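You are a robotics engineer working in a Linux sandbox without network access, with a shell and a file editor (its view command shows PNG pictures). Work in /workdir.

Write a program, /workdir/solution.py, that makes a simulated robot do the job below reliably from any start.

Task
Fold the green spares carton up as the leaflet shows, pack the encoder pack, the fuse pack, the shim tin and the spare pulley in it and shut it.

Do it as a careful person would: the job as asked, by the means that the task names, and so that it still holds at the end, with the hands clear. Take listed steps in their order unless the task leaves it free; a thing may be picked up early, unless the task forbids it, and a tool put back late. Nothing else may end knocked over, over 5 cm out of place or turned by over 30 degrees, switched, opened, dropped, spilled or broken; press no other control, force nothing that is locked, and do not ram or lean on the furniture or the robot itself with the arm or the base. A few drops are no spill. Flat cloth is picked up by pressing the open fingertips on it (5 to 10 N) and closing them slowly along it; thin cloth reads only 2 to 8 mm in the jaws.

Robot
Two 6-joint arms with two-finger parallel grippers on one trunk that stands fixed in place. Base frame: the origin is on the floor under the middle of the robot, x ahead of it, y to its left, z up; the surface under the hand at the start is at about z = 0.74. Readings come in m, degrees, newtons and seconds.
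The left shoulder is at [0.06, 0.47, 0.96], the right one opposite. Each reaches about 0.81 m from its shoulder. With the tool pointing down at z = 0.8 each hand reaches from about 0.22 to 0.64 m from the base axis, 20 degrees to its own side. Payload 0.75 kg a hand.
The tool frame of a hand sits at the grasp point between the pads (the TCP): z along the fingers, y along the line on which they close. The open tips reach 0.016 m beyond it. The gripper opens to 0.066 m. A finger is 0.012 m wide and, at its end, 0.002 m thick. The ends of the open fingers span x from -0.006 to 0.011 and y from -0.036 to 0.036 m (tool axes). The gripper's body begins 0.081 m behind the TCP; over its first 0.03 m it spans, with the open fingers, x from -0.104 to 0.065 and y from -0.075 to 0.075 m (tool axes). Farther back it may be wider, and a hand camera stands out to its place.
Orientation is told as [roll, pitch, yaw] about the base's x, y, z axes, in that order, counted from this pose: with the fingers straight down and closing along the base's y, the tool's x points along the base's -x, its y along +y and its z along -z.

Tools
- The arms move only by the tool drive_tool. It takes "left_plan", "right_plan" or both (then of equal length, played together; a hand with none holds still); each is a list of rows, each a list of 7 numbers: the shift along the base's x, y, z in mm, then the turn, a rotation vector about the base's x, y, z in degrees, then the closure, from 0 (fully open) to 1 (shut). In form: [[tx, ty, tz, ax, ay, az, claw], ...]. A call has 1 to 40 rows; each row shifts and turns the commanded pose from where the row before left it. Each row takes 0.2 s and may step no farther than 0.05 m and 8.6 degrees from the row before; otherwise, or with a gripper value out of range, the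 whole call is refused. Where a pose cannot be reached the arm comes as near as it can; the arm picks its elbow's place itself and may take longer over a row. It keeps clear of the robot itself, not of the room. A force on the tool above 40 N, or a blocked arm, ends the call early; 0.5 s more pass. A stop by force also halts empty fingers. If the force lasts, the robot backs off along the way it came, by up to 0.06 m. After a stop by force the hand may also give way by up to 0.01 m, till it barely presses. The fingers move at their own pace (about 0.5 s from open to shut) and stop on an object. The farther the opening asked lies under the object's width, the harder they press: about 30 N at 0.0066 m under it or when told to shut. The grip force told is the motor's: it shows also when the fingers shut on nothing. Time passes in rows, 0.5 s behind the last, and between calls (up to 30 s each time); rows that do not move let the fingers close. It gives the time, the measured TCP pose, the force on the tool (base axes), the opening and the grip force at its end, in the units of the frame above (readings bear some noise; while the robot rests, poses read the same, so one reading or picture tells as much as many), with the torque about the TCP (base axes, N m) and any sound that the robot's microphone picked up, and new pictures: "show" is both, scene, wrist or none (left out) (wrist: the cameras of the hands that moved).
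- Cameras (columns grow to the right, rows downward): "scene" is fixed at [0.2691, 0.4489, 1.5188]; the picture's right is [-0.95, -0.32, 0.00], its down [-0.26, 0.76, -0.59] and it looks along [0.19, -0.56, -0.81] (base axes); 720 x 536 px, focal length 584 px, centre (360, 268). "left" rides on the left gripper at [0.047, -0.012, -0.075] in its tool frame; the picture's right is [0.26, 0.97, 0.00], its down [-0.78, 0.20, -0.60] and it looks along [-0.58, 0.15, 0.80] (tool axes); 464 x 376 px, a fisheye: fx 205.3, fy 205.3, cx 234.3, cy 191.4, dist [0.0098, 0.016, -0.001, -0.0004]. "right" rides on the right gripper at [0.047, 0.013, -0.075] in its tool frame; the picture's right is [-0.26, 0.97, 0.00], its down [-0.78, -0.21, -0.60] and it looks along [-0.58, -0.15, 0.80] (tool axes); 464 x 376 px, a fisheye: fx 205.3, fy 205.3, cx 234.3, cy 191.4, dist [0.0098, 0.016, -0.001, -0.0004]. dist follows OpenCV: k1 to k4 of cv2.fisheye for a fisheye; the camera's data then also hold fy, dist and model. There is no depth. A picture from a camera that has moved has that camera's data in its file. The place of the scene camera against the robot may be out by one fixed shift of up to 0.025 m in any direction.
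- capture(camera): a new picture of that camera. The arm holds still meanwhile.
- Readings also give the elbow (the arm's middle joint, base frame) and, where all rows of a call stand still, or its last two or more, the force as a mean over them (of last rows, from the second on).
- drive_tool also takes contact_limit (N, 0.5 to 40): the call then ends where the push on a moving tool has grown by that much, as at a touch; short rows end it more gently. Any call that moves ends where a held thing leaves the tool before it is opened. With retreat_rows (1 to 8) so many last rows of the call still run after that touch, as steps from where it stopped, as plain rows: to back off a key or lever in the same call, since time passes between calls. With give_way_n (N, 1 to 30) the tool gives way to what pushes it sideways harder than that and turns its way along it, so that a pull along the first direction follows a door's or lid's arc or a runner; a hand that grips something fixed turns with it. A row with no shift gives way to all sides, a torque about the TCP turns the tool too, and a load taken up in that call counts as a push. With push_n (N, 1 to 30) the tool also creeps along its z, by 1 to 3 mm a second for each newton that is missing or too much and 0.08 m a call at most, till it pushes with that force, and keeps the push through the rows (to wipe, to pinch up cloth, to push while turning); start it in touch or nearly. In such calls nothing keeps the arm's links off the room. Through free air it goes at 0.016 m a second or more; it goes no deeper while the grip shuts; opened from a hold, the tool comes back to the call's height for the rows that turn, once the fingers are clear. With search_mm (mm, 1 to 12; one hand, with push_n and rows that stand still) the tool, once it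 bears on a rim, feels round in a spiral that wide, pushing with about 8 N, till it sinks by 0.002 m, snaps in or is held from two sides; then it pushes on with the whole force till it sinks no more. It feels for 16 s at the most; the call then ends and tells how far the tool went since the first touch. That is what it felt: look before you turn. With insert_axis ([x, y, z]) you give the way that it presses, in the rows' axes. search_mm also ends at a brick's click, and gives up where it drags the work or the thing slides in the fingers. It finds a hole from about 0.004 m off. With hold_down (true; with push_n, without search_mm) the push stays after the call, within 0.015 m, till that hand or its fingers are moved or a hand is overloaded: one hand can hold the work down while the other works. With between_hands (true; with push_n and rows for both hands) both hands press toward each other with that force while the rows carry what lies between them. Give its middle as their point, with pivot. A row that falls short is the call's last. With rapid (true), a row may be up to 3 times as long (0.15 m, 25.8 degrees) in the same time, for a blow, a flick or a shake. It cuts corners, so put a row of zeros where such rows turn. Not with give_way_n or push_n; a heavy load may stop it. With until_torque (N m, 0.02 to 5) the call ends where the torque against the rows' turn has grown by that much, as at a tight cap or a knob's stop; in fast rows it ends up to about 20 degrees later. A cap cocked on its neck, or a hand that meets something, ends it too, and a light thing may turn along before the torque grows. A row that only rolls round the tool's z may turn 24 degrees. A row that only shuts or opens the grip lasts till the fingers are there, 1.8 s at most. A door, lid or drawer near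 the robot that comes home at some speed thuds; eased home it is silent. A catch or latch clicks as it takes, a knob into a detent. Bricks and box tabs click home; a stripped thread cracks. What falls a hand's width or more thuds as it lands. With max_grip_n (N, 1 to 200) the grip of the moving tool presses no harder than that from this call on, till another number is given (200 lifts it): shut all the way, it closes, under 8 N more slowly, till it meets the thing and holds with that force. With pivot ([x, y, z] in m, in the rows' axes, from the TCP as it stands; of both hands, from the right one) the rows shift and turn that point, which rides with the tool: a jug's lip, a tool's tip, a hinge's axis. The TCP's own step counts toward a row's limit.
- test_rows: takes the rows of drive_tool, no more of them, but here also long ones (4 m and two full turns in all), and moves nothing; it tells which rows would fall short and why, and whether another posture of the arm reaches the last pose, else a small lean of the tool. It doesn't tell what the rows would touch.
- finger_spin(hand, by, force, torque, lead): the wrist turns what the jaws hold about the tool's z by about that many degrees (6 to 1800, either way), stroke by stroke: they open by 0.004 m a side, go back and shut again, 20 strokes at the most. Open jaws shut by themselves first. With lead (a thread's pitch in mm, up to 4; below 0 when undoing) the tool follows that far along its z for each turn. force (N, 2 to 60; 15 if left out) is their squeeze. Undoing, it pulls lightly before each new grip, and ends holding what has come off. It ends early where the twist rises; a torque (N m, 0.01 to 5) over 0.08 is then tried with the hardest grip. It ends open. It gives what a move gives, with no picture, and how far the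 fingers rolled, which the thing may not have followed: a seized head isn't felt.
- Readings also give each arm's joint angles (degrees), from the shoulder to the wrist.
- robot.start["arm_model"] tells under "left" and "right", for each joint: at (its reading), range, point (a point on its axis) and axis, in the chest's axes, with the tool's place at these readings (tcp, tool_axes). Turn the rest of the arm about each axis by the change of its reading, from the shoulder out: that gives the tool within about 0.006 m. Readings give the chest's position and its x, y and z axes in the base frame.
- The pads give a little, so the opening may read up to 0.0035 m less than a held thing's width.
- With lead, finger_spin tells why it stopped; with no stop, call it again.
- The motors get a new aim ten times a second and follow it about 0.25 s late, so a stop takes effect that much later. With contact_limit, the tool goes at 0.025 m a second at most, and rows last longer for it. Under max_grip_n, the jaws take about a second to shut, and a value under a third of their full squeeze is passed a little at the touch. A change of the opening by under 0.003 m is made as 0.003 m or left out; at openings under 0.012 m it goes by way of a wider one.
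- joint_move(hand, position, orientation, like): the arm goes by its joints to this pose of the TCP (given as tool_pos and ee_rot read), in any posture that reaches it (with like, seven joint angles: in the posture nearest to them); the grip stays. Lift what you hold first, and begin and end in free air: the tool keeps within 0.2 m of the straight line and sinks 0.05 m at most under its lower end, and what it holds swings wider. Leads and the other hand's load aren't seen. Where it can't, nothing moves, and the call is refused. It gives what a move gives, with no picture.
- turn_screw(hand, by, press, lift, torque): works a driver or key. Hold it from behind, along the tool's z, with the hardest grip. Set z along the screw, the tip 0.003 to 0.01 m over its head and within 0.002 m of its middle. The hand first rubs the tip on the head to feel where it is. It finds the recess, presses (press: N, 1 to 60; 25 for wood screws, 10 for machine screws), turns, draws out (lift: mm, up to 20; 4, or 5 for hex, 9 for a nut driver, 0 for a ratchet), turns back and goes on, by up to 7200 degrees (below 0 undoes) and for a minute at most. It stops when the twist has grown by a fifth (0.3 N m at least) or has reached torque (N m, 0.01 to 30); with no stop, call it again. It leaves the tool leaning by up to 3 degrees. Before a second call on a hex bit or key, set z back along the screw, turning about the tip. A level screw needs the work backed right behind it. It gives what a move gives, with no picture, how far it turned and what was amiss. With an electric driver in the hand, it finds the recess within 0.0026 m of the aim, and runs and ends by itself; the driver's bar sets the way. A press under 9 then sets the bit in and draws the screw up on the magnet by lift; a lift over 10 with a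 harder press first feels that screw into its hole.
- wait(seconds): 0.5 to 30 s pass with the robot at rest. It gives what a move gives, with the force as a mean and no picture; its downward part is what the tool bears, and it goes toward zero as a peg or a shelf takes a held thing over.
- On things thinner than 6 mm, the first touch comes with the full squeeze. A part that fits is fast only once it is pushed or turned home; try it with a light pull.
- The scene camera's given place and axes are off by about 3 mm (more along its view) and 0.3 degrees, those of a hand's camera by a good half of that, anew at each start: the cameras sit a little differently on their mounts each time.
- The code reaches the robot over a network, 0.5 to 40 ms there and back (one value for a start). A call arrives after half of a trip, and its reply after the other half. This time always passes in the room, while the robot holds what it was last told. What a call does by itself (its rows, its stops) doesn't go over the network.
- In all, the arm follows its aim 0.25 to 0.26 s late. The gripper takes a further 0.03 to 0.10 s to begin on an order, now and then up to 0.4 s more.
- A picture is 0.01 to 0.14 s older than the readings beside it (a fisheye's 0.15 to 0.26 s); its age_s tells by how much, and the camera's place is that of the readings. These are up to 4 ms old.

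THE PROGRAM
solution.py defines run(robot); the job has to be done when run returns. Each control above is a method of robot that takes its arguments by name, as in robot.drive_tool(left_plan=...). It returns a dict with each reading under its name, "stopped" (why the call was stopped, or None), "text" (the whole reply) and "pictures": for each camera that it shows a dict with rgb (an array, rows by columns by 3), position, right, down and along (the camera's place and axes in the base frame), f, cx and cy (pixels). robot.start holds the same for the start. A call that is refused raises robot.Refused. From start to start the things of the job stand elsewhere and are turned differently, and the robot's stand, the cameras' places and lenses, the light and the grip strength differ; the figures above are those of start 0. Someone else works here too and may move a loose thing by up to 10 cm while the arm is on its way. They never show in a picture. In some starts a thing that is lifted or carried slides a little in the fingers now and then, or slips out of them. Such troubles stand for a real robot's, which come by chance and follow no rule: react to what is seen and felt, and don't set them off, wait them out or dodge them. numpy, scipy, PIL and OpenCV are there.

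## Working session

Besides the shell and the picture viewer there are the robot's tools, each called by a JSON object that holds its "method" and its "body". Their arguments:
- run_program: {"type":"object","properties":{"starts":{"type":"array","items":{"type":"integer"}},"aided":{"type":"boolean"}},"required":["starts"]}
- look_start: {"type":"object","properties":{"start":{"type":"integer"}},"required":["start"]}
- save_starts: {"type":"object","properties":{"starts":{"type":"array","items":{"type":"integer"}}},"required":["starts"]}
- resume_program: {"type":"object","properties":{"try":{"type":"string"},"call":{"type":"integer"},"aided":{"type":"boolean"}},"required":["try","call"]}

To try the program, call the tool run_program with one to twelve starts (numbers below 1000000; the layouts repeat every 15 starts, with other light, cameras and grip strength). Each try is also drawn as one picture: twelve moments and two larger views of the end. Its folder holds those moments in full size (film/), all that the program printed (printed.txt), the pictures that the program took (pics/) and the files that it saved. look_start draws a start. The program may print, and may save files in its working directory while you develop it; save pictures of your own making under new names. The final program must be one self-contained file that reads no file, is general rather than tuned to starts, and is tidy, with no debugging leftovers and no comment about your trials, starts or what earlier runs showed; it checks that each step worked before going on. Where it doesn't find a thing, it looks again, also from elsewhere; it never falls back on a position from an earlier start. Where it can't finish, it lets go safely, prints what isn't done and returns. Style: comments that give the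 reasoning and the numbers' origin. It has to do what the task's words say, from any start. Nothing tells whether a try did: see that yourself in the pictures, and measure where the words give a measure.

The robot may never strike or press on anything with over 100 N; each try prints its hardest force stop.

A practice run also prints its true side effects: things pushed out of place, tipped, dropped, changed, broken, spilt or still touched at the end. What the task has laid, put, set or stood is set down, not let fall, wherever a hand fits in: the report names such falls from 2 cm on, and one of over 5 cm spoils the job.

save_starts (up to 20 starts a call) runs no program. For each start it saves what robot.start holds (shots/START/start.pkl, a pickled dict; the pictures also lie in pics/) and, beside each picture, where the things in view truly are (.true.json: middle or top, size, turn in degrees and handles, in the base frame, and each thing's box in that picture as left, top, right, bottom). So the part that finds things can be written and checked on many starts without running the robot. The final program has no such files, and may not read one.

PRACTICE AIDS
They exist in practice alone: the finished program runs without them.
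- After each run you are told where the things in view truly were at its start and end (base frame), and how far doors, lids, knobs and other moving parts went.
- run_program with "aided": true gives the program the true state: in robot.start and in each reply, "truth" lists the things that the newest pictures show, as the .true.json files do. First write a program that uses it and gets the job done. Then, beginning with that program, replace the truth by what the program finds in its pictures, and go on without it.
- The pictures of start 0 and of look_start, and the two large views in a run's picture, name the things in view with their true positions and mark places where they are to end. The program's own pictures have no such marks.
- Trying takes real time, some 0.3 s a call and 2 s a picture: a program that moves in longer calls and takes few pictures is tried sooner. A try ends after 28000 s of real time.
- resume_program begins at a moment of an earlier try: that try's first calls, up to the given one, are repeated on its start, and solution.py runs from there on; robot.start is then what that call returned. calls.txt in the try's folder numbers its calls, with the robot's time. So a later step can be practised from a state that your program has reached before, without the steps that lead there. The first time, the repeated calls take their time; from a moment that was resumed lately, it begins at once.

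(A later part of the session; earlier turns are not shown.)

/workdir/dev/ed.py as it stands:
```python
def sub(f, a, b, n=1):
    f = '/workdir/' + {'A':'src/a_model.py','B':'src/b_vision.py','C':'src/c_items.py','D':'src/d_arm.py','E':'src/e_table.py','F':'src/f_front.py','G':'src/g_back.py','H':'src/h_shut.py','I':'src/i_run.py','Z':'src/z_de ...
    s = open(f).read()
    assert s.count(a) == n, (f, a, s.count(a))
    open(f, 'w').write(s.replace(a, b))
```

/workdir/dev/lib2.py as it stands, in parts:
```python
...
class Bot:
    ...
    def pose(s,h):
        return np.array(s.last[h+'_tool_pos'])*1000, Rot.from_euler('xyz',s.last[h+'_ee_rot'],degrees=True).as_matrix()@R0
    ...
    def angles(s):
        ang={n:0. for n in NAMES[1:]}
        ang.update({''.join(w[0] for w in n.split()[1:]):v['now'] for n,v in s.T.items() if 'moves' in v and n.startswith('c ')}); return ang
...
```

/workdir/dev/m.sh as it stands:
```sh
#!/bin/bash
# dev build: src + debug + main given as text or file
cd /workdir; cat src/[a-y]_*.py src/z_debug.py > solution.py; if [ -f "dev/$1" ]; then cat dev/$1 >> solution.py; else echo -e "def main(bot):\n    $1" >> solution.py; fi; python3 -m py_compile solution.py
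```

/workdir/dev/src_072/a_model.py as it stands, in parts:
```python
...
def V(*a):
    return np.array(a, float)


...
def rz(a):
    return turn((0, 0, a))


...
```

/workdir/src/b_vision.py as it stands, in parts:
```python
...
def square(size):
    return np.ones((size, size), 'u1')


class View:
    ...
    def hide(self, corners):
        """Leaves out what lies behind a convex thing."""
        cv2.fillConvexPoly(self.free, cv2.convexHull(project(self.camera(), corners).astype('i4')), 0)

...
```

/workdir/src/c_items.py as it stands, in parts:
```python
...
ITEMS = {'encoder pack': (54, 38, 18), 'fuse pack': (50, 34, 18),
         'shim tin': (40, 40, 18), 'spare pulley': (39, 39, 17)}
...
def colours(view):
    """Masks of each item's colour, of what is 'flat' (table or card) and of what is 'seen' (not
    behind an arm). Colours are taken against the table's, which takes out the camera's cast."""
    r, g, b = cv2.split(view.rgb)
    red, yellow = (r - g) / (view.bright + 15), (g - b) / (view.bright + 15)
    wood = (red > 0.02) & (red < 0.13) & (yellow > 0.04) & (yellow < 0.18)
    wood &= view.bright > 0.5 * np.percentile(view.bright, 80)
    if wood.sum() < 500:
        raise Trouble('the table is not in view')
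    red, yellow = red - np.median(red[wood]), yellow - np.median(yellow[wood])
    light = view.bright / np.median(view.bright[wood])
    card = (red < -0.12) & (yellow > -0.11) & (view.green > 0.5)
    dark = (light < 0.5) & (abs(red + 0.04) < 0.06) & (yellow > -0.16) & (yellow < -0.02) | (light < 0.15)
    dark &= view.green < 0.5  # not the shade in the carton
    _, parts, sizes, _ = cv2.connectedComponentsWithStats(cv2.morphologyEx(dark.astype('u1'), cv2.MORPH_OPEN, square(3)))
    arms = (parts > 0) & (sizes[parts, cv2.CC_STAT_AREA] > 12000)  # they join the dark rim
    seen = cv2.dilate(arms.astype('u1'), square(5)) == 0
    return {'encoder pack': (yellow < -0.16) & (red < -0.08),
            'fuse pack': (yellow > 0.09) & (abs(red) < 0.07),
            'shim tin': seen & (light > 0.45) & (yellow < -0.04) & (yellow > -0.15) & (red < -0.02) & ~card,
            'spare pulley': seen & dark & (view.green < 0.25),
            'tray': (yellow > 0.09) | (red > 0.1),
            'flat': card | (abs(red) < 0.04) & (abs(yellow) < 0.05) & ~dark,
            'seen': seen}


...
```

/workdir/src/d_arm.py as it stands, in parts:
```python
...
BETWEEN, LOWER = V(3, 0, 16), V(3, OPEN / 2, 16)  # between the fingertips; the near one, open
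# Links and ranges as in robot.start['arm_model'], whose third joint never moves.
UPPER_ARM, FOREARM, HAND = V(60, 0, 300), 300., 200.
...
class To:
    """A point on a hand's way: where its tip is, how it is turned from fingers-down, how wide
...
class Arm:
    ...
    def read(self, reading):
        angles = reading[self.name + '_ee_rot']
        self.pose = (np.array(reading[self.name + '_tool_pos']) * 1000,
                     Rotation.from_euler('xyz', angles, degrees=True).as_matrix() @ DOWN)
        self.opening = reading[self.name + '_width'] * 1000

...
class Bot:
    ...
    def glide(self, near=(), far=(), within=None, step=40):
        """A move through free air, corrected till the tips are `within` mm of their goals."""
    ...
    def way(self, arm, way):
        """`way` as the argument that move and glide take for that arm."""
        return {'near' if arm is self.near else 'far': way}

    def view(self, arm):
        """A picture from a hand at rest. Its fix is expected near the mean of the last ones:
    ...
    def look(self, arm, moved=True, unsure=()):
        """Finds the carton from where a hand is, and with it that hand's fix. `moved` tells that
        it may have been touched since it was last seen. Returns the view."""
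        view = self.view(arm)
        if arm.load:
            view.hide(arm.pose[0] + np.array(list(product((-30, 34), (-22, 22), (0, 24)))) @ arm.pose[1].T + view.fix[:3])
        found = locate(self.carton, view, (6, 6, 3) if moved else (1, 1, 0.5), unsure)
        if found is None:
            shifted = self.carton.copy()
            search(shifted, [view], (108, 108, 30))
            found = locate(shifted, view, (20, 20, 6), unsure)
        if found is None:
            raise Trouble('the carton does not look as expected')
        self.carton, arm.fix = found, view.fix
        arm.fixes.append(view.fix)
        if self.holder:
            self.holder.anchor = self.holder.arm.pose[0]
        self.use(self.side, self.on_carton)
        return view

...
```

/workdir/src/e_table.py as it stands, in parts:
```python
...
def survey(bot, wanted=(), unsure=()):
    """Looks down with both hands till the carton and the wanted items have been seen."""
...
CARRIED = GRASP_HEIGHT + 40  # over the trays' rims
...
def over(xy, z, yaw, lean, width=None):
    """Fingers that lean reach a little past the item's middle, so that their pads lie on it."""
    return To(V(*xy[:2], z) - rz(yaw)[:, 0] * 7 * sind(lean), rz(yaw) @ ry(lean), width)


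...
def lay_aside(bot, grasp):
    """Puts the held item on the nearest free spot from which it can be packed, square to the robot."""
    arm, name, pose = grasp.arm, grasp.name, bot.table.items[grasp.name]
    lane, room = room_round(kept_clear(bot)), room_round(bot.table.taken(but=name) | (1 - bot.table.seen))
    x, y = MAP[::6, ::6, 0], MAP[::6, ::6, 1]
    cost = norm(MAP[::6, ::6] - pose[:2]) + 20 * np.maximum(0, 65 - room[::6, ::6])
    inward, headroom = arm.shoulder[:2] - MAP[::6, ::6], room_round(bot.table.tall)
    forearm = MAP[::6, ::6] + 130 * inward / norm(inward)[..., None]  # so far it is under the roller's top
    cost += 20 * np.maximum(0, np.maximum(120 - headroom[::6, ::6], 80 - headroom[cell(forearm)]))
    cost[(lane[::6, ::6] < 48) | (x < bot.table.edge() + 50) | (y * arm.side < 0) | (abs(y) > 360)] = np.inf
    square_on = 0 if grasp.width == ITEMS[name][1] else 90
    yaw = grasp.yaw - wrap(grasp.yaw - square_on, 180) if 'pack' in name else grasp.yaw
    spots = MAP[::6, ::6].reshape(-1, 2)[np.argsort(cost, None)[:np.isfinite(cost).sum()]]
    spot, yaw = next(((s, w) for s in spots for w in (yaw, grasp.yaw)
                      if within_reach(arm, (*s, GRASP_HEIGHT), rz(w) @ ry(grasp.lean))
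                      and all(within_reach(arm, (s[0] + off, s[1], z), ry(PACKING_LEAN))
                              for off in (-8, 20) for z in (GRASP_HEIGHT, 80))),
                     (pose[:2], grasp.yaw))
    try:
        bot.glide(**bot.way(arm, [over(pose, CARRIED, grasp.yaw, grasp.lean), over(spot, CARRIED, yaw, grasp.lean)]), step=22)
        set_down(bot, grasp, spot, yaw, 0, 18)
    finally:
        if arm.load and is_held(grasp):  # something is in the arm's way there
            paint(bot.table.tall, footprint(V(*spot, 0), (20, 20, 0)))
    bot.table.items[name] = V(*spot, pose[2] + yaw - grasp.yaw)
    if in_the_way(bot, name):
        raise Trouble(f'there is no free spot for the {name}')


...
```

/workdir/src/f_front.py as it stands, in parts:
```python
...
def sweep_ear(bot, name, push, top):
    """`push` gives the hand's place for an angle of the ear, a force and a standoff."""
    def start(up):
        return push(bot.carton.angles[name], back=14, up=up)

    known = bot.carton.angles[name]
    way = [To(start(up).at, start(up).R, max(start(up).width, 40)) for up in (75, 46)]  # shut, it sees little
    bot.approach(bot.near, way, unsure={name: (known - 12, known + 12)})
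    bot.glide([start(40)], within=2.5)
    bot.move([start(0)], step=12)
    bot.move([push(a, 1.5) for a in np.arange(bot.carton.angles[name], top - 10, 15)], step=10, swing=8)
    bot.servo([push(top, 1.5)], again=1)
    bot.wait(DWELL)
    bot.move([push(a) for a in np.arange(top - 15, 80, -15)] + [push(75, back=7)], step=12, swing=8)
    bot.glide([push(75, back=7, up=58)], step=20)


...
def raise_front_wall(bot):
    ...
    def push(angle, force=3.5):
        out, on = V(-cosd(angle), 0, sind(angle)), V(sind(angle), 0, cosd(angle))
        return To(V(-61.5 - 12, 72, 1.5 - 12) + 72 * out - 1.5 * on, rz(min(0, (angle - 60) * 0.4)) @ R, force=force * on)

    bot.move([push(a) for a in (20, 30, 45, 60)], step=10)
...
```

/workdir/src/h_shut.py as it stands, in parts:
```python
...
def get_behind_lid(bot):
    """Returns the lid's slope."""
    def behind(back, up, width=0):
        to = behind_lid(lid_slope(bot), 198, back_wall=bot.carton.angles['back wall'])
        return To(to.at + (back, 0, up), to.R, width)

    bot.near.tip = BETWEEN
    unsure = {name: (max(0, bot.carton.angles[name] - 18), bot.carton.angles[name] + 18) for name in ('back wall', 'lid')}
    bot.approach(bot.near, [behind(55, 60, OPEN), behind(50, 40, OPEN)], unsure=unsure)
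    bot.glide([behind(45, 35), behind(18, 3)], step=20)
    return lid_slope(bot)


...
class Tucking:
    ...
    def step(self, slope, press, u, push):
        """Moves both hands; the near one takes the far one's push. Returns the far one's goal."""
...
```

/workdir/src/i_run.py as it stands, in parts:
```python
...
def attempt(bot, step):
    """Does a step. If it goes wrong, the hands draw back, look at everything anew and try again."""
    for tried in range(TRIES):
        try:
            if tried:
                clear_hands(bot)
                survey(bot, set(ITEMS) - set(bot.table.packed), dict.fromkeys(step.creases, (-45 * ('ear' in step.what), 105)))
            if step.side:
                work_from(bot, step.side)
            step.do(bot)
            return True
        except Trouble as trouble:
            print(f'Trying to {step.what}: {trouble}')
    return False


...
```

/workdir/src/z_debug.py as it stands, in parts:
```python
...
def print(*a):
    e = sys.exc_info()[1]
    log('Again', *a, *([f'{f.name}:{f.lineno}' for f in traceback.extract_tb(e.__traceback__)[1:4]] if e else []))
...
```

```bash
cd /workdir; awk 'length>120 {print FILENAME": "FNR": "length}' src/[a-y]_*.py; cat src/[a-y]_*.py > /tmp/final.py; python3 - <<'E'
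import ast,re,collections
s=open('/tmp/final.py').read()
t=ast.parse(s)
names=collections.Counter(re.findall(r'[A-Za-z_][A-Za-z_0-9]*',s))
for n in ast.walk(t):
    if isinstance(n,(ast.FunctionDef,ast.ClassDef)) and names[n.name]<2: print('unused def',n.name)
    if isinstance(n,ast.Name) and isinstance(n.ctx,ast.Store) and names[n.id]<2: print('unused name',n.id)
    if isinstance(n,ast.Attribute) and isinstance(n.ctx,ast.Store) and names[n.attr]<2: print('unused attr',n.attr)
for f in ast.walk(t):
    if isinstance(f,ast.FunctionDef):
        st={x.id for x in ast.walk(f) if isinstance(x,ast.Name) and isinstance(x.ctx,ast.Store)}|{a.arg for a in f.args.args}
        ld={x.id for x in ast.walk(f) if isinstance(x,ast.Name) and isinstance(x.ctx,ast.Load)}
        u=st-ld-{'_','self'}
        if u: print(f.name,u)
L=s.split('\n')
for i,l in enumerate(L):
    if l.startswith('# -----'): print(i+1,[x for x in L[i-2:i]],l[60:])
E
cat src/z_debug.py | head -170
```

```text
src/c_items.py: 36: 121
src/d_arm.py: 313: 122
src/e_table.py: 209: 126
src/f_front.py: 176: 122
src/h_shut.py: 85: 122
src/i_run.py: 61: 127
unused def run
28 ['', ''] ------ geometry
86 ['', ''] ------ the carton
213 ['', ''] ------ seeing the carton
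493 ['', ''] ------ seeing the spares
663 ['', ''] ------ the arms
1052 ['', ''] ------ laying the table out
1284 ['', ''] ------ holding the carton
1391 ["    raise Trouble('the blank does not slide into place')", ''] ------ folding: sides and front
1678 ["    check_fold(bot, 'front wall', 90, 82)", ''] ------ folding: back and lid
1875 ["    check_fold(bot, 'back wall', 48, 35)", ''] ------ packing and shutting
2089 ['', ''] ------ the job

# ================================================================ DEV ONLY
import pickle, glob, time, traceback
from scipy.spatial import cKDTree
np.set_printoptions(precision=1, suppress=True, linewidth=250)
NEAR = 8
OUT, PICS, TRUTH, NEW, CALLS = [], [], {}, set(), [0]
def log(*a): OUT.append(' '.join(str(x) for x in a))
def fmt(a): return '(' + ','.join(f'{x:.0f}' for x in a) + ')'
def fm1(a): return '(' + ','.join(f'{x:.1f}' for x in a) + ')'
def short(n): return ''.join(w[0] for w in n.split())
TN = {'ls':'left side','rs':'right side','lfe':'left front ear','rfe':'right front ear','lbe':'left back ear','rbe':'right back ear','fw':'front wall','wt':'wall top','iw':'inner wall','bw':'back wall','l':'lid','llw':'left wing','rlw':'right wing','lf':'tuck'}
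def true_carton():
    t = TRUTH.get('c')
    if not t: return None
    c = Carton((t['centre'][0]*1000, t['centre'][1]*1000, t['yaw']+90))
    for n, v in TRUTH.items():
        if n.startswith('c ') and 'moves' in v: c.angles[TN.get(short(n[2:]), 'tuck')] = v['now']
    return c
class Spy:
    def __init__(s, r): s.r = r; s.start = r.start; s.Refused = r.Refused; s.last = r.start; s.take(r.start)
    def take(s, r):
        if 'left_tool_pos' in r: s.last = r
        if r.get('pictures'): NEW.clear()
        for t in r.get('truth') or []:
            n = t['name'].replace('green spares carton', 'c'); TRUTH[n] = t; NEW.add(n)
        return r
    def __getattr__(s, n):
        def call(**k):
            CALLS[0] += 1; return s.take(getattr(s.r, n)(**k))
        return call
def box(x, y, z, d=8): return np.stack(np.meshgrid(*[np.linspace(a, b, int((b-a)/d)+2) for a, b in (x, y, z)]), -1).reshape(-1, 3)
BODY = np.vstack([box((-15,25),(-75,75),(-105,-78),12), box((-105,-60),(-22,22),(-140,-90),14), box((-60,-15),(-15,15),(-135,-105),14), box((35,66),(-28,28),(-105,-72),12), box((-30,35),(-36,36),(-215,-105),18)])
def hand_points(w):
    return np.vstack([[(x, g*(w/2+y), 16-d) for d in np.arange(0,80,6) for x in np.linspace(-1.5-.305*d, 8.2+.206*d, 3) for y in (.07*d, 2+min(.412*d,30)) for g in (1,-1)], BODY])
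_y, _x = np.nonzero(LABELS[::8, ::8] >= 0); CI = LABELS[::8, ::8][_y, _x]; CP = np.c_[_x*4.-180, _y*4.-150, np.full(len(_x), 1.5)]
def caller():
    st = [f for f in traceback.extract_stack()[:-1] if f.name not in ('move','glide','_move','_glide','caller','servo','_view','view','look','_look','steer','approach','check_fold','transfer','_servo')]
    return f'{st[-1].name}:{st[-1].lineno}'
_m, _v = Bot.move, Bot.view
def _move(s, near=(), far=(), step=25, swing=6, rest=0, **o):
    P = {a: a.path(w, step, swing) for a, w in ((s.near, near), (s.far, far)) if w}; worst = {}; n = max(map(len, P.values()))
    if s.carton: Rc, tc = s.carton.panels(); tree = cKDTree(np.einsum('nij,nj->ni', Rc[CI], CP) + tc[CI])
    for k in sorted(set(list(range(0, n, 2)) + [n-1])):
        W = []
        for a in s.arms:
            if a in P: pt = P[a][min(k, len(P[a])-1)]; (p, R), w = a.as_read(*pt[:2]), pt[2]
            else: (p, R), w = a.pose, a.width
            G = hand_points(w); X = p + a.fix[:3] + G @ (turn(a.fix[3:]) @ R).T; W.append(X); b = G[:, 2] < -66
            if a in P:
                d = {'table': X[b, 2].min()-748, 'platform': np.maximum(X[:, 0]-175, X[:, 2]-832).min()}
                if s.carton: d['carton'] = tree.query(X[b], distance_upper_bound=15)[0].min()
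                for m, x in d.items(): worst[a.name[0]+'-'+m] = min(worst.get(a.name[0]+'-'+m, 99), x)
        worst['hands'] = min(worst.get('hands', 99), cKDTree(W[0]).query(W[1], distance_upper_bound=20)[0].min()-5)
    bad = {m: round(x) for m, x in worst.items() if x < NEAR}; text = ''
    try: _m(s, near, far, step, swing, rest, **o); text = s.robot.last['text']
    except Stopped as e: text = 'STOP ' + str(e); raise
    finally:
        r = s.robot.last; t = f"[{r['t']:.0f}] {caller()}"
        for a in P: t += f" {a.name[0].upper()}{fmt(a.at)} e{fm1(a.at-a.as_true(*a.goal)[0])} f{fmt(a.force)} F{fmt(a.frame.axes.T@np.array(r[a.name+'_force']))} w{a.opening:.0f}/{r[a.name+'_gripper_force']:.0f}"
        ex = [l.replace('approached as far as the arm can','')[:170] for l in text.split('\n') if l and not l.startswith(('t:','left_','right_','chest','left joints allow','right joints allow','stops so'))]
        log(t, *ex, f'!!NEAR {bad}' if bad else '')
def _view(s, arm):
    v = _v(s, arm)
    for p in PICS[:-2]:
        if 'view' in p: p['fix'] = p.pop('view').fix
    PICS.append(dict(tag=caller(), cam=arm.name, pic=v.picture, tcp=v.tcp, R=arm.pose[1], mount=v.mount, guess=v.guess, width=arm.opening, carton=s.carton and (s.carton.pose.copy(), dict(s.carton.angles)), truth=[TRUTH[n] for n in NEW if n in TRUTH], view=v))
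    return v
Bot.move, Bot.view = _move, _view
def state(tag, est=None):
    c = true_carton()
    if c is None or 'c' not in NEW: log('   >>', tag, est and fmt(est.pose), est and ' '.join(f'{short(n)}={a:.0f}' for n, a in est.angles.items() if abs(a) > 1)); return
    log('   >>', tag, 'true', fmt(c.pose), 'est', est and fm1(est.pose-c.pose), f"tilt {TRUTH['c']['tilt']}" if TRUTH['c']['tilt'] else '',
        ' '.join(f'{k}={c.angles[n]:.0f}' + (f'~{est.angles[n]:.0f}' if est and abs(est.angles[n]-c.angles[n]) > 3.5 else '') for k, n in TN.items() if (abs(c.angles[n]) > 2.5 and not (c.angles['inner wall'] > 80 and abs(c.angles[n] - 90) < 3 and k in 'ls rs lfe rfe fw wt iw'.split())) or (est and abs(est.angles[n] - c.angles[n]) > 3.5)))
def snap(bot, cam='near', tag=''):
    name = {'near': bot.near.name, 'far': bot.far.name}.get(cam, cam); r = bot.robot.capture(camera=name)
    PICS.append(dict(tag=tag or caller(), cam=name, pic=r['pictures'][name], truth=r.get('truth'))); state(f'#{len(PICS)-1} {tag}')
def mark(bot, name):
    bot.wait(0.5); st = {k: v for k, v in bot.__dict__.items() if k not in ('robot', 'arms', 'near', 'far')}
    arms = [{k: v for k, v in a.__dict__.items() if k != 'frame'} for a in bot.arms]; c = st.pop('carton'); st['table'] = st['table'].__dict__
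    st['holder'] = bot.holder and {k: v for k, v in bot.holder.__dict__.items() if k != 'arm'}
    for d in arms: d['lag'] = d['lag'].__dict__
    pickle.dump((st, arms, c and (c.pose, c.angles), TRUTH, CALLS[0]), open(f'mark_{name}.pkl', 'wb')); log('MARK', name, 'call', CALLS[0], 't', bot.robot.last['t'])
def load(bot, run, name):
    st, arms, c, T, CALLS[0] = pickle.load(open(glob.glob(f'/workdir/runs/{run}' + '*' * (run[-1] != '/'))[0] + f'/mark_{name}.pkl', 'rb'))
    bot.table.__dict__.update(st.pop('table')); h = st.pop('holder')
    for a, d in zip(bot.arms, arms): a.lag.__dict__.update(d.pop('lag'))
    bot.__dict__.update(st); bot.carton = c and Carton(*c); TRUTH.update(T)
    for a, d in zip(bot.arms, arms): a.__dict__.update(d)
    bot.use(bot.side, bot.on_carton); bot.place = V(*bot.place[:2], 0)
    if h: bot.holder = Holder(bot.far, 1, 6); bot.holder.__dict__.update(h)
def run(robot):
    t0, c0 = time.time(), time.process_time(); bot = Bot(Spy(robot))
    try: main(bot)
    except Trouble as e: log('FAIL', e, traceback.extract_tb(e.__traceback__)[-1].lineno)
    except Exception: log('CRASH', traceback.format_exc())
    finally:
        log(f"END t={bot.robot.last['t']:.0f} calls={CALLS[0]} pics={len(PICS)} real={time.time()-t0:.0f} cpu={time.process_time()-c0:.0f} from {time.strftime('%H:%M:%S', time.gmtime(t0))}")
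        for p in PICS:
            v = p.pop('view', None); p['fix'] = v.fix if v else p.get('fix')
        pickle.dump(PICS, open('log.pkl', 'wb')); open('out.txt', 'w').write('\n'.join(OUT) + '\n')
_mt = match
def match(carton, view, *a):
    r = _mt(carton, view, *a); view.match = max(r[0], getattr(view, 'match', 0)); view.n = getattr(view, 'n', 0) + 1; return r
_ts = Tucking.step
def _tstep(s, *a):
    r = _ts(s, *a)
    if 'tuck' in SNAP: snap(s.bot, 'far', f'{fmt(s.extra)} {fmt(s.more)} {s.slope():.0f}')
    return r
Tucking.step = _tstep
_l = Bot.look
def _look(s, arm, moved=True, unsure=()):
    try: return _l(s, arm, moved, unsure)
    finally:
        v = PICS[-1]['view']; PICS[-1]['args'] = (moved, unsure); c = true_carton(); rel = ''
        if c is not None and 'c' in NEW:
            PICS[-1]['true'] = (c.pose.copy(), dict(c.angles))
        state(f"#{len(PICS)-1} {caller()} {arm.name[0]} m{getattr(v,'match',0):.2f}{'*'*(getattr(v,'n',1)-1)} fix{fm1(v.fix)}", s.carton)
Bot.look = _look
def steps(bot, todo):
    for name, f in todo: f(); mark(bot, name)

SNAP = set()
_s = Bot.servo
def _servo(s, way, extra=(0, 0, 0), axes=(1, 1, 1), again=0, **o):
    who = caller().split(':')[0]
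    if who not in SNAP: return _s(s, way, extra, axes, again, **o)
    for to in way + way[-1:] * again: extra = _s(s, [to], extra, axes, 0, **o); snap(s, 'near', fmt(extra))
    return extra
Bot.servo = _servo
def resume(bot, todo):
    t = bot.robot.start['t']
    if t > 1:
        import re
        for f in sorted(glob.glob('/workdir/runs/*/out.txt'))[::-1]:
            m = [n for n, T in re.findall(r'MARK (\S+) call \d+ t (\S+)', open(f).read()) if abs(float(T) - t) < .06]
            if m and norm(pickle.load(open(f[:-7] + f'mark_{m[0]}.pkl', 'rb'))[1][0]['pose'][0] - bot.arms[0].pose[0]) < 1: break
        else: raise Exception('no mark')
        load(bot, f.split('/')[-2] + '/', m[0]); log('FROM', f, m[0]); todo = todo[[n for n, _ in todo].index(m[0]) + 1:]
    steps(bot, todo)
_w = Bot.wait
def _wait(s, t):
    r = _w(s, t)
    if t > 6 and 'dwell' in SNAP: snap(s, 'near', 'dwell')
    return r
Bot.wait = _wait

def print(*a):
    e = sys.exc_info()[1]
    log('Again', *a, *([f'{f.name}:{f.lineno}' for f in traceback.extract_tb(e.__traceback__)[1:4]] if e else []))
import sys
KEYS = 'aside out side1 side2 ear1 ear2 front locked bear1 bear2 wing1 wing2 tuck back penc pfus pshi pspa crease shut'.split()
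def job(bot, last='shut', skip=(), tries=4):
    global TRIES; TRIES = tries
    def one(key, step):
        if key in skip: return
        if not attempt(bot, step): raise Trouble('gave up: ' + step.what)
        if key == 'aside': log('place', bot.place, bot.table.edge(), {k[:3]: fmt(v) for k, v in bot.table.items.items()})
        if key == 'pspa': log('packed', {k[:3]: fmt(v) for k, v in bot.table.packed.items()})
    resume(bot, [(k, partial(one, k, s)) for k, s in zip(KEYS, STEPS)][:KEYS.index(last) + 1])
    if last == 'shut': snap(bot, 'far', 'end'); bot.wait(30); snap(bot, 'far', 'end+30'); work_from(bot, 1)
```

```bash
cd /workdir; cat dev/ed.py; python3 - <<'E'
exec(open('/workdir/dev/ed.py').read())
sub('C', """    _, parts, sizes, _ = cv2.connectedComponentsWithStats(cv2.morphologyEx(dark.astype('u1'), cv2.MORPH_OPEN, square(3)))
""", """    solid = cv2.morphologyEx(dark.astype('u1'), cv2.MORPH_OPEN, square(3))
    _, parts, sizes, _ = cv2.connectedComponentsWithStats(solid)
""")
sub('D', """            view.hide(arm.pose[0] + np.array(list(product((-30, 34), (-22, 22), (0, 24)))) @ arm.pose[1].T + view.fix[:3])
""", """            view.hide(arm.pose[0] + view.fix[:3] + HELD @ arm.pose[1].T)
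""")
sub('D', """# Links and ranges as in""", """HELD = V(*product((-30, 34), (-22, 22), (0, 24)))  # a box round the largest item in the fingers
# Links and ranges as in""")
sub('E', """        bot.glide(**bot.way(arm, [over(pose, CARRIED, grasp.yaw, grasp.lean), over(spot, CARRIED, yaw, grasp.lean)]), step=22)
""", """        way = [over(pose, CARRIED, grasp.yaw, grasp.lean), over(spot, CARRIED, yaw, grasp.lean)]
        bot.glide(**bot.way(arm, way), step=22)
""")
sub('F', """        return To(V(-61.5 - 12, 72, 1.5 - 12) + 72 * out - 1.5 * on, rz(min(0, (angle - 60) * 0.4)) @ R, force=force * on)
""", """        at = V(-61.5 - 12, 72, 1.5 - 12) + 72 * out - 1.5 * on
        return To(at, rz(min(0, (angle - 60) * 0.4)) @ R, force=force * on)
""")
sub('H', """    unsure = {name: (max(0, bot.carton.angles[name] - 18), bot.carton.angles[name] + 18) for name in ('back wall', 'lid')}
""", """    known = bot.carton.angles
    unsure = {name: (max(0, known[name] - 18), known[name] + 18) for name in ('back wall', 'lid')}
""")
sub('I', """                survey(bot, set(ITEMS) - set(bot.table.packed), dict.fromkeys(step.creases, (-45 * ('ear' in step.what), 105)))
""", """                least = -45 if 'ear' in step.what else 0  # only the ears ever bend backward
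                survey(bot, set(ITEMS) - set(bot.table.packed), dict.fromkeys(step.creases, (least, 105)))
""")
for f in 'e_table f_front g_back h_shut i_run'.split():
    p=f'/workdir/src/{f}.py'; s=open(p).read().rstrip('\n')+'\n'
    if f!='i_run': s+='\n'
    open(p,'w').write(s)
E
awk 'length>120 {print FILENAME": "FNR": "length}' src/[a-y]_*.py; cat src/[a-y]_*.py | grep -n -B3 '^# -----' | cut -c1-50 | tail -24; dev/m.sh "job(bot)"
```

```text
def sub(f, a, b, n=1):
    f = '/workdir/' + {'A':'src/a_model.py','B':'src/b_vision.py','C':'src/c_items.py','D':'src/d_arm.py','E':'src/e_table.py','F':'src/f_front.py','G':'src/g_back.py','H':'src/h_shut.py','I':'src/i_run.py','Z':'src/z_debug.py'}.get(f, f)
    s = open(f).read()
    assert s.count(a) == n, (f, a, s.count(a))
    open(f, 'w').write(s.replace(a, b))
1284-    raise Trouble('the items do not stay asid
1285-
1286-
1287:# -------------------------------------------
--
1392-    raise Trouble('the blank does not slide i
1393-
1394-
1395:# -------------------------------------------
--
1681-    check_fold(bot, 'front wall', 90, 82)
1682-
1683-
1684:# -------------------------------------------
--
1879-    check_fold(bot, 'back wall', 48, 35)
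1880-
1881-
1882:# -------------------------------------------
--
2095-
2096-
2097-
2098:# -------------------------------------------
```

{"method": "run_program", "body": {"starts": [22,26,34,36,32,33], "aided": true}}

```text
start 22: the program ran to its end; ended at 1066 s after 599 calls; force stops 0; side effects: none; picture: runs/088_start22/film.png
truly, at the start (base frame, m): green spares carton middle [0.378, 0.119, 0.741], turned -90.0 degrees; encoder pack middle [0.292, 0.309, 0.749], turned -34.0 degrees; green spares carton inside top [0.38, 0.119, 0.743], turned -90.0 degrees; fuse pack middle [0.341, -0.165, 0.749], turned 42.0 degrees; shim tin middle [0.561, -0.067, 0.749], turned 93.0 degrees; spare pulley middle [0.551, 0.32, 0.748], turned 26.0 degrees; green spares carton right side middle [0.379, 0.006, 0.741], turned to 0.0 degrees (shut 90.0, open 0.0); green spares carton right front ear middle [0.293, 0.005, 0.741], turned to -0.0 degrees (shut 90.0, open 0.0); green spares carton right back ear middle [0.461, 0.006, 0.741], turned to 0.0 degrees (shut 90.0, open 0.0); green spares carton front wall middle [0.295, 0.118, 0.741], turned to -0.0 degrees (shut 90.0, open 0.0); green spares carton wall top middle [0.27, 0.118, 0.741], turned to -0.0 degrees (shut 90.0, open 0.0); green spares carton inner wall middle [0.245, 0.118, 0.741], turned to 0.0 degrees (shut 90.0, open 0.0); green spares carton back wall middle [0.461, 0.119, 0.741], turned to -0.0 degrees (shut 90.0, open 0.0); green spares carton right lid wing middle [0.542, 0.017, 0.741], turned to 0.0 degrees (shut 90.0, open 0.0); green spares carton left side middle [0.377, 0.232, 0.741], turned to 0.0 degrees (shut 90.0, open 0.0); green spares carton left front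 ear middle [0.292, 0.231, 0.741], turned to -0.0 degrees (shut 90.0, open 0.0)
truly, at the end (base frame, m): green spares carton inside top [0.389, -0.027, 0.743], turned 0.0 degrees; green spares carton wall top middle [0.389, -0.087, 0.785], turned to 82.1 degrees (shut 90.0, open 0.0); green spares carton front wall middle [0.389, -0.09, 0.763], turned to 89.4 degrees (shut 90.0, open 0.0); green spares carton inner wall middle [0.389, -0.083, 0.764], turned to 96.9 degrees (shut 90.0, open 0.0); green spares carton lid flap middle [0.389, -0.079, 0.768], turned to 86.7 degrees (shut 90.0, open 0.0); scrap tray middle [0.505, -0.22, 0.754], turned -90.0 degrees; green wheel middle [0.455, -0.38, 0.901], turned -90.0 degrees; roller spacer middle [0.455, -0.38, 0.92], turned -90.0 degrees; roller spacer middle [0.455, -0.38, 0.882], turned -90.0 degrees; roller bearing middle [0.455, -0.38, 0.937], turned -90.0 degrees; orange wheel middle [0.455, -0.38, 0.863], turned -90.0 degrees; roller thumb nut middle [0.455, -0.38, 0.95], turned -90.0 degrees; green spares carton lid middle [0.388, -0.021, 0.785], turned to 92.7 degrees (shut 90.0, open 0.0); roller spacer middle [0.455, -0.38, 0.845], turned -90.0 degrees; green wheel middle [0.455, -0.38, 0.826], turned -90.0 degrees; roller spacer middle [0.455, -0.38, 0.807], turned -90.0 degrees
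truly, parts that move: green spares carton right side turns from 90 (shut) to 0 (open) degrees: 0 at the start, 0 to 160.4 on the way, 91.7 at the end; green spares carton right front ear turns from 90 (shut) to 0 (open) degrees: -0 at the start, -77.7 to 145.4 on the way, 89.6 at the end; green spares carton right back ear turns from 90 (shut) to 0 (open) degrees: 0 at the start, -77.7 to 161.9 on the way, 90.8 at the end; green spares carton front wall turns from 90 (shut) to 0 (open) degrees: -0 at the start, -0 to 90.7 on the way, 89.4 at the end; green spares carton wall top turns from 90 (shut) to 0 (open) degrees: -0 at the start, -0 to 97.1 on the way, 82.1 at the end; green spares carton inner wall turns from 90 (shut) to 0 (open) degrees: 0 at the start, 0 to 109.1 on the way, 96.9 at the end; green spares carton back wall turns from 90 (shut) to 0 (open) degrees: -0 at the start, -0.1 to 90.7 on the way, 87.1 at the end; green spares carton right lid wing turns from 90 (shut) to 0 (open) degrees: 0 at the start, 0 to 168.4 on the way, 99.7 at the end

start 26: the program ran to its end; ended at 1013 s after 565 calls; force stops 0; side effects: none; picture: runs/088_start26/film.png
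truly, at the start (base frame, m): green spares carton middle [0.357, 0.089, 0.741], turned -98.0 degrees; encoder pack middle [0.456, 0.271, 0.749], turned -116.0 degrees; green spares carton inside top [0.359, 0.088, 0.743], turned -98.0 degrees; fuse pack middle [0.31, -0.125, 0.749], turned 5.0 degrees; shim tin middle [0.336, -0.244, 0.749], turned 46.0 degrees; spare pulley middle [0.311, 0.277, 0.748], turned 69.0 degrees; green spares carton right side middle [0.341, -0.023, 0.741], turned to 0.0 degrees (shut 90.0, open 0.0); green spares carton right back ear middle [0.422, -0.035, 0.741], turned to 0.0 degrees (shut 90.0, open 0.0); green spares carton left side middle [0.373, 0.201, 0.741], turned to 0.0 degrees (shut 90.0, open 0.0); green spares carton right front ear middle [0.256, -0.011, 0.741], turned to -0.0 degrees (shut 90.0, open 0.0); green spares carton left back ear middle [0.455, 0.188, 0.741], turned to 0.0 degrees (shut 90.0, open 0.0); yellow tray middle [0.405, 0.37, 0.752], turned -180.0 degrees; green spares carton left front ear middle [0.289, 0.213, 0.741], turned to -0.0 degrees (shut 90.0, open 0.0); green spares carton right lid wing middle [0.504, -0.037, 0.741], turned to 0.0 degrees (shut 90.0, open 0.0); green spares carton back wall middle [0.439, 0.077, 0.741], turned to -0.0 degrees (shut 90.0, open 0.0); green spares carton left lid wing middle [0.534, 0.167, 0.741], turned to 0.0 degrees (shut 90.0, open 0.0)
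truly, at the end (base frame, m): green spares carton inside top [0.393, -0.033, 0.743], turned -2.0 degrees; green spares carton wall top middle [0.391, -0.093, 0.785], turned to 84.3 degrees (shut 90.0, open 0.0); green spares carton front wall middle [0.39, -0.096, 0.763], turned to 89.3 degrees (shut 90.0, open 0.0); green spares carton inner wall middle [0.391, -0.089, 0.764], turned to 94.7 degrees (shut 90.0, open 0.0); green spares carton lid flap middle [0.391, -0.085, 0.761], turned to 84.1 degrees (shut 90.0, open 0.0); scrap tray middle [0.505, -0.27, 0.754], turned -90.0 degrees; green spares carton lid middle [0.393, -0.028, 0.782], turned to 95.5 degrees (shut 90.0, open 0.0); green wheel middle [0.455, -0.43, 0.901], turned -90.0 degrees; roller spacer middle [0.455, -0.43, 0.882], turned -90.0 degrees; roller spacer middle [0.455, -0.43, 0.92], turned -90.0 degrees; yellow tray middle [0.405, 0.37, 0.752], turned -180.0 degrees; green spares carton back wall middle [0.396, 0.028, 0.763], turned to 87.5 degrees (shut 90.0, open 0.0); orange wheel middle [0.455, -0.43, 0.863], turned -90.0 degrees; roller bearing middle [0.455, -0.43, 0.937], turned -90.0 degrees; roller thumb nut middle [0.455, -0.43, 0.95], turned -90.0 degrees; roller spacer middle [0.455, -0.43, 0.845], turned -90.0 degrees
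truly, parts that move: green spares carton right side turns from 90 (shut) to 0 (open) degrees: 0 at the start, 0 to 159.1 on the way, 90.9 at the end; green spares carton right back ear turns from 90 (shut) to 0 (open) degrees: 0 at the start, -73.7 to 164.4 on the way, 96.9 at the end; green spares carton left side turns from 90 (shut) to 0 (open) degrees: 0 at the start, 0 to 159.6 on the way, 91.5 at the end; green spares carton right front ear turns from 90 (shut) to 0 (open) degrees: -0 at the start, -73.8 to 142.5 on the way, 89.6 at the end; green spares carton left back ear turns from 90 (shut) to 0 (open) degrees: 0 at the start, -74.9 to 157.8 on the way, 89.4 at the end; green spares carton left front ear turns from 90 (shut) to 0 (open) degrees: -0 at the start, -74.9 to 142.1 on the way, 89.6 at the end; green spares carton right lid wing turns from 90 (shut) to 0 (open) degrees: 0 at the start, 0 to 170.6 on the way, 101.9 at the end; green spares carton back wall turns from 90 (shut) to 0 (open) degrees: -0 at the start, -0.4 to 90.8 on the way, 87.5 at the end

start 34: the program ran to its end; ended at 1207 s after 681 calls; force stops 0; side effects: none; picture: runs/088_start34/film.png
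truly, at the start (base frame, m): green spares carton middle [0.369, 0.091, 0.741], turned -120.0 degrees; encoder pack middle [0.635, 0.189, 0.749], turned -83.0 degrees; green spares carton inside top [0.37, 0.09, 0.743], turned -120.0 degrees; fuse pack middle [0.323, -0.188, 0.749], turned 45.0 degrees; shim tin middle [0.294, -0.06, 0.749], turned 4.0 degrees; spare pulley middle [0.293, 0.294, 0.748], turned -43.0 degrees; green spares carton right back ear middle [0.383, -0.048, 0.741], turned to 0.0 degrees (shut 90.0, open 0.0); green spares carton right side middle [0.312, -0.006, 0.741], turned to 0.0 degrees (shut 90.0, open 0.0); green spares carton right lid wing middle [0.459, -0.08, 0.741], turned to 0.0 degrees (shut 90.0, open 0.0); green spares carton right front ear middle [0.238, 0.037, 0.741], turned to -0.0 degrees (shut 90.0, open 0.0); green spares carton back wall middle [0.441, 0.049, 0.741], turned to -0.0 degrees (shut 90.0, open 0.0); green spares carton lid middle [0.508, 0.01, 0.741], turned to -0.0 degrees (shut 90.0, open 0.0); scrap tray middle [0.505, -0.22, 0.754], turned -90.0 degrees; green spares carton front wall middle [0.297, 0.133, 0.741], turned to -0.0 degrees (shut 90.0, open 0.0); green spares carton left front ear middle [0.352, 0.232, 0.741], turned to -0.0 degrees (shut 90.0, open 0.0); green spares carton lid flap middle [0.572, -0.027, 0.741], turned to 0.0 degrees (shut 90.0, open 0.0)
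truly, at the end (base frame, m): green spares carton inside top [0.385, -0.024, 0.743], turned 0.0 degrees; green spares carton wall top middle [0.385, -0.084, 0.785], turned to 82.9 degrees (shut 90.0, open 0.0); green spares carton front wall middle [0.385, -0.087, 0.763], turned to 89.4 degrees (shut 90.0, open 0.0); green spares carton inner wall middle [0.385, -0.08, 0.764], turned to 96.1 degrees (shut 90.0, open 0.0); green spares carton lid flap middle [0.385, -0.076, 0.765], turned to 85.7 degrees (shut 90.0, open 0.0); scrap tray middle [0.505, -0.22, 0.754], turned -90.0 degrees; green wheel middle [0.455, -0.38, 0.901], turned -90.0 degrees; roller spacer middle [0.455, -0.38, 0.92], turned -90.0 degrees; roller spacer middle [0.455, -0.38, 0.882], turned -90.0 degrees; roller bearing middle [0.455, -0.38, 0.937], turned -90.0 degrees; orange wheel middle [0.455, -0.38, 0.863], turned -90.0 degrees; roller thumb nut middle [0.455, -0.38, 0.95], turned -90.0 degrees; roller spacer middle [0.455, -0.38, 0.845], turned -90.0 degrees; green wheel middle [0.455, -0.38, 0.826], turned -90.0 degrees; green spares carton lid middle [0.385, -0.018, 0.783], turned to 93.9 degrees (shut 90.0, open 0.0); roller spacer middle [0.455, -0.38, 0.807], turned -90.0 degrees
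truly, parts that move: green spares carton right back ear turns from 90 (shut) to 0 (open) degrees: 0 at the start, -78.1 to 160.4 on the way, 90.3 at the end; green spares carton right side turns from 90 (shut) to 0 (open) degrees: 0 at the start, 0 to 160.5 on the way, 91.4 at the end; green spares carton right lid wing turns from 90 (shut) to 0 (open) degrees: 0 at the start, 0 to 172 on the way, 98.5 at the end; green spares carton right front ear turns from 90 (shut) to 0 (open) degrees: -0 at the start, -78.2 to 143.1 on the way, 89.6 at the end; green spares carton back wall turns from 90 (shut) to 0 (open) degrees: -0 at the start, -1.6 to 90.7 on the way, 87.2 at the end; green spares carton lid turns from 90 (shut) to 0 (open) degrees: -0 at the start, -0.3 to 93.9 on the way, 93.9 at the end; green spares carton front wall turns from 90 (shut) to 0 (open) degrees: -0 at the start, -0 to 90.7 on the way, 89.4 at the end; green spares carton left front ear turns from 90 (shut) to 0 (open) degrees: -0 at the start, -77.9 to 141.4 on the way, 89.6 at the end

start 36: the program ran to its end; ended at 1112 s after 617 calls; force stops 0; side effects: none; picture: runs/088_start36/film.png
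truly, at the start (base frame, m): green spares carton middle [0.389, 0.121, 0.741], turned -88.0 degrees; encoder pack middle [0.413, 0.32, 0.749], turned -14.0 degrees; green spares carton inside top [0.391, 0.121, 0.743], turned -88.0 degrees; fuse pack middle [0.472, -0.077, 0.749], turned 106.0 degrees; shim tin middle [0.308, -0.143, 0.749], turned 119.0 degrees; spare pulley middle [0.489, 0.302, 0.748], turned 88.0 degrees; yellow tray middle [0.405, 0.42, 0.752], turned -180.0 degrees; green spares carton left side middle [0.386, 0.234, 0.741], turned to 0.0 degrees (shut 90.0, open 0.0); green spares carton left back ear middle [0.468, 0.236, 0.741], turned to 0.0 degrees (shut 90.0, open 0.0); green spares carton left front ear middle [0.3, 0.231, 0.741], turned to -0.0 degrees (shut 90.0, open 0.0); green spares carton right front ear middle [0.307, 0.005, 0.741], turned to -0.0 degrees (shut 90.0, open 0.0); green spares carton left lid wing middle [0.55, 0.228, 0.741], turned to 0.0 degrees (shut 90.0, open 0.0); green spares carton right side middle [0.392, 0.008, 0.741], turned to 0.0 degrees (shut 90.0, open 0.0); green spares carton wall top middle [0.281, 0.117, 0.741], turned to -0.0 degrees (shut 90.0, open 0.0); green spares carton front wall middle [0.306, 0.118, 0.741], turned to -0.0 degrees (shut 90.0, open 0.0); green spares carton inner wall middle [0.256, 0.117, 0.741], turned to 0.0 degrees (shut 90.0, open 0.0)
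truly, at the end (base frame, m): green spares carton inside top [0.389, -0.023, 0.743], turned -2.0 degrees; green spares carton wall top middle [0.387, -0.084, 0.785], turned to 83.3 degrees (shut 90.0, open 0.0); green spares carton front wall middle [0.387, -0.087, 0.763], turned to 89.4 degrees (shut 90.0, open 0.0); green spares carton inner wall middle [0.387, -0.08, 0.764], turned to 95.7 degrees (shut 90.0, open 0.0); green spares carton lid flap middle [0.387, -0.075, 0.764], turned to 85.2 degrees (shut 90.0, open 0.0); scrap tray middle [0.505, -0.22, 0.754], turned -90.0 degrees; green wheel middle [0.455, -0.38, 0.901], turned -90.0 degrees; roller spacer middle [0.455, -0.38, 0.92], turned -90.0 degrees; roller spacer middle [0.455, -0.38, 0.882], turned -90.0 degrees; roller bearing middle [0.455, -0.38, 0.937], turned -90.0 degrees; green spares carton lid middle [0.389, -0.018, 0.783], turned to 94.3 degrees (shut 90.0, open 0.0); orange wheel middle [0.455, -0.38, 0.863], turned -90.0 degrees; roller thumb nut middle [0.455, -0.38, 0.95], turned -90.0 degrees; roller spacer middle [0.455, -0.38, 0.845], turned -90.0 degrees; green wheel middle [0.455, -0.38, 0.826], turned -90.0 degrees; roller spacer middle [0.455, -0.38, 0.807], turned -90.0 degrees
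truly, parts that move: green spares carton left side turns from 90 (shut) to 0 (open) degrees: 0 at the start, 0 to 160 on the way, 91.6 at the end; green spares carton left back ear turns from 90 (shut) to 0 (open) degrees: 0 at the start, -76.2 to 153.6 on the way, 89.4 at the end; green spares carton left front ear turns from 90 (shut) to 0 (open) degrees: -0 at the start, -76.3 to 138 on the way, 89.6 at the end; green spares carton right front ear turns from 90 (shut) to 0 (open) degrees: -0 at the start, -78.4 to 140.1 on the way, 89.6 at the end; green spares carton left lid wing turns from 90 (shut) to 0 (open) degrees: 0 at the start, 0 to 172 on the way, 95.9 at the end; green spares carton right side turns from 90 (shut) to 0 (open) degrees: 0 at the start, 0 to 160.7 on the way, 91.6 at the end; green spares carton wall top turns from 90 (shut) to 0 (open) degrees: -0 at the start, -0 to 95.8 on the way, 83.3 at the end; green spares carton front wall turns from 90 (shut) to 0 (open) degrees: -0 at the start, -0 to 91 on the way, 89.4 at the end

start 32: the program ran to its end; ended at 1152 s after 639 calls; force stops 0; side effects: none; picture: runs/088_start32/film.png
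truly, at the start (base frame, m): green spares carton middle [0.37, -0.052, 0.741], turned -86.0 degrees; encoder pack middle [0.397, 0.135, 0.749], turned 176.0 degrees; green spares carton inside top [0.372, -0.052, 0.743], turned -86.0 degrees; fuse pack middle [0.46, -0.243, 0.749], turned -32.0 degrees; shim tin middle [0.376, -0.342, 0.749], turned 111.0 degrees; spare pulley middle [0.28, 0.263, 0.748], turned -37.0 degrees; green spares carton left side middle [0.362, 0.061, 0.741], turned to 0.0 degrees (shut 90.0, open 0.0); green spares carton left back ear middle [0.445, 0.066, 0.741], turned to 0.0 degrees (shut 90.0, open 0.0); yellow tray middle [0.405, 0.27, 0.752], turned -180.0 degrees; green spares carton left front ear middle [0.277, 0.056, 0.741], turned to -0.0 degrees (shut 90.0, open 0.0); green spares carton left lid wing middle [0.527, 0.062, 0.741], turned to 0.0 degrees (shut 90.0, open 0.0); green spares carton back wall middle [0.453, -0.046, 0.741], turned to -0.0 degrees (shut 90.0, open 0.0); roller bearing middle [0.455, -0.53, 0.937], turned -90.0 degrees; green spares carton front wall middle [0.287, -0.057, 0.741], turned to -0.0 degrees (shut 90.0, open 0.0); green spares carton lid middle [0.531, -0.041, 0.741], turned to -0.0 degrees (shut 90.0, open 0.0); roller spacer middle [0.455, -0.53, 0.92], turned -90.0 degrees
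truly, at the end (base frame, m): green spares carton inside top [0.39, -0.021, 0.743], turned -3.0 degrees; yellow tray middle [0.405, 0.27, 0.752], turned -180.0 degrees; green spares carton wall top middle [0.387, -0.082, 0.785], turned to 82.1 degrees (shut 90.0, open 0.0); green spares carton front wall middle [0.387, -0.085, 0.763], turned to 89.4 degrees (shut 90.0, open 0.0); green spares carton inner wall middle [0.387, -0.078, 0.764], turned to 96.8 degrees (shut 90.0, open 0.0); green spares carton lid flap middle [0.388, -0.073, 0.766], turned to 86.0 degrees (shut 90.0, open 0.0); green spares carton lid middle [0.39, -0.016, 0.784], turned to 93.5 degrees (shut 90.0, open 0.0); green spares carton back wall middle [0.393, 0.039, 0.763], turned to 87.1 degrees (shut 90.0, open 0.0); green spares carton left back ear middle [0.326, 0.038, 0.762], turned to 89.4 degrees (shut 90.0, open 0.0); green spares carton right side middle [0.481, -0.027, 0.763], turned to 91.7 degrees (shut 90.0, open 0.0); scrap tray middle [0.505, -0.37, 0.754], turned -90.0 degrees; green spares carton left lid wing middle [0.306, -0.015, 0.768], turned to 101.2 degrees (shut 90.0, open 0.0); green spares carton left side middle [0.299, -0.019, 0.763], turned to 91.5 degrees (shut 90.0, open 0.0); stamp middle [0.275, 0.4, 0.764], turned 90.0 degrees; green wheel middle [0.455, -0.53, 0.901], turned -90.0 degrees; roller spacer middle [0.455, -0.53, 0.92], turned -90.0 degrees
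truly, parts that move: green spares carton left side turns from 90 (shut) to 0 (open) degrees: 0 at the start, 0 to 161.1 on the way, 91.5 at the end; green spares carton left back ear turns from 90 (shut) to 0 (open) degrees: 0 at the start, -78.9 to 157.2 on the way, 89.4 at the end; green spares carton left front ear turns from 90 (shut) to 0 (open) degrees: -0 at the start, -78.9 to 142.2 on the way, 89.6 at the end; green spares carton left lid wing turns from 90 (shut) to 0 (open) degrees: 0 at the start, 0 to 171.5 on the way, 101.2 at the end; green spares carton back wall turns from 90 (shut) to 0 (open) degrees: -0 at the start, -0.4 to 91.2 on the way, 87.1 at the end; green spares carton front wall turns from 90 (shut) to 0 (open) degrees: -0 at the start, -0 to 90.7 on the way, 89.4 at the end; green spares carton lid turns from 90 (shut) to 0 (open) degrees: -0 at the start, -0.5 to 94.1 on the way, 93.5 at the end; green spares carton right side turns from 90 (shut) to 0 (open) degrees: 0 at the start, 0 to 160.8 on the way, 91.7 at the end

start 33: the program ran to its end; ended at 1068 s after 602 calls; force stops 0; side effects: none; picture: runs/088_start33/film.png
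truly, at the start (base frame, m): green spares carton middle [0.353, 0.015, 0.741], turned -92.0 degrees; encoder pack middle [0.292, 0.222, 0.749], turned 142.0 degrees; green spares carton inside top [0.355, 0.015, 0.743], turned -92.0 degrees; fuse pack middle [0.49, -0.204, 0.749], turned 100.0 degrees; shim tin middle [0.343, -0.16, 0.749], turned -18.0 degrees; spare pulley middle [0.528, 0.197, 0.748], turned -132.0 degrees; green spares carton right side middle [0.349, -0.098, 0.741], turned to 0.0 degrees (shut 90.0, open 0.0); green spares carton right front ear middle [0.263, -0.094, 0.741], turned to -0.0 degrees (shut 90.0, open 0.0); green spares carton right back ear middle [0.431, -0.101, 0.741], turned to 0.0 degrees (shut 90.0, open 0.0); green spares carton front wall middle [0.27, 0.018, 0.741], turned to -0.0 degrees (shut 90.0, open 0.0); green spares carton wall top middle [0.245, 0.019, 0.741], turned to -0.0 degrees (shut 90.0, open 0.0); green spares carton back wall middle [0.436, 0.012, 0.741], turned to -0.0 degrees (shut 90.0, open 0.0); green spares carton inner wall middle [0.221, 0.02, 0.741], turned to -0.0 degrees (shut 90.0, open 0.0); green spares carton right lid wing middle [0.513, -0.094, 0.741], turned to 0.0 degrees (shut 90.0, open 0.0); green spares carton lid middle [0.514, 0.008, 0.741], turned to -0.0 degrees (shut 90.0, open 0.0); green spares carton left front ear middle [0.272, 0.131, 0.741], turned to -0.0 degrees (shut 90.0, open 0.0)
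truly, at the end (base frame, m): green spares carton inside top [0.39, -0.019, 0.743], turned -2.0 degrees; green spares carton wall top middle [0.388, -0.079, 0.785], turned to 82.4 degrees (shut 90.0, open 0.0); green spares carton front wall middle [0.388, -0.083, 0.763], turned to 89.4 degrees (shut 90.0, open 0.0); yellow tray middle [0.405, 0.32, 0.752], turned -180.0 degrees; green spares carton inner wall middle [0.388, -0.075, 0.764], turned to 96.6 degrees (shut 90.0, open 0.0); green spares carton lid flap middle [0.388, -0.071, 0.767], turned to 86.3 degrees (shut 90.0, open 0.0); green spares carton back wall middle [0.392, 0.042, 0.763], turned to 87.1 degrees (shut 90.0, open 0.0); scrap tray middle [0.505, -0.32, 0.754], turned -90.0 degrees; green spares carton lid middle [0.39, -0.014, 0.784], turned to 93.1 degrees (shut 90.0, open 0.0); green spares carton right side middle [0.481, -0.024, 0.763], turned to 91.6 degrees (shut 90.0, open 0.0); green spares carton left lid wing middle [0.305, -0.013, 0.769], turned to 96.3 degrees (shut 90.0, open 0.0); green spares carton left side middle [0.299, -0.018, 0.763], turned to 91.7 degrees (shut 90.0, open 0.0); green wheel middle [0.455, -0.48, 0.901], turned -90.0 degrees; roller spacer middle [0.455, -0.48, 0.92], turned -90.0 degrees; roller bearing middle [0.455, -0.48, 0.937], turned -90.0 degrees; orange wheel middle [0.455, -0.48, 0.863], turned -90.0 degrees
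truly, parts that move: green spares carton right side turns from 90 (shut) to 0 (open) degrees: 0 at the start, 0 to 160.5 on the way, 91.6 at the end; green spares carton right front ear turns from 90 (shut) to 0 (open) degrees: -0 at the start, -77.5 to 139.7 on the way, 89.6 at the end; green spares carton right back ear turns from 90 (shut) to 0 (open) degrees: 0 at the start, -77.4 to 159.8 on the way, 89.6 at the end; green spares carton front wall turns from 90 (shut) to 0 (open) degrees: -0 at the start, -0 to 90.7 on the way, 89.4 at the end; green spares carton wall top turns from 90 (shut) to 0 (open) degrees: -0 at the start, -0 to 96.7 on the way, 82.4 at the end; green spares carton back wall turns from 90 (shut) to 0 (open) degrees: -0 at the start, -0.1 to 90.7 on the way, 87.1 at the end; green spares carton inner wall turns from 90 (shut) to 0 (open) degrees: -0 at the start, -0 to 109.6 on the way, 96.6 at the end; green spares carton right lid wing turns from 90 (shut) to 0 (open) degrees: 0 at the start, 0 to 170.9 on the way, 96.5 at the end
```

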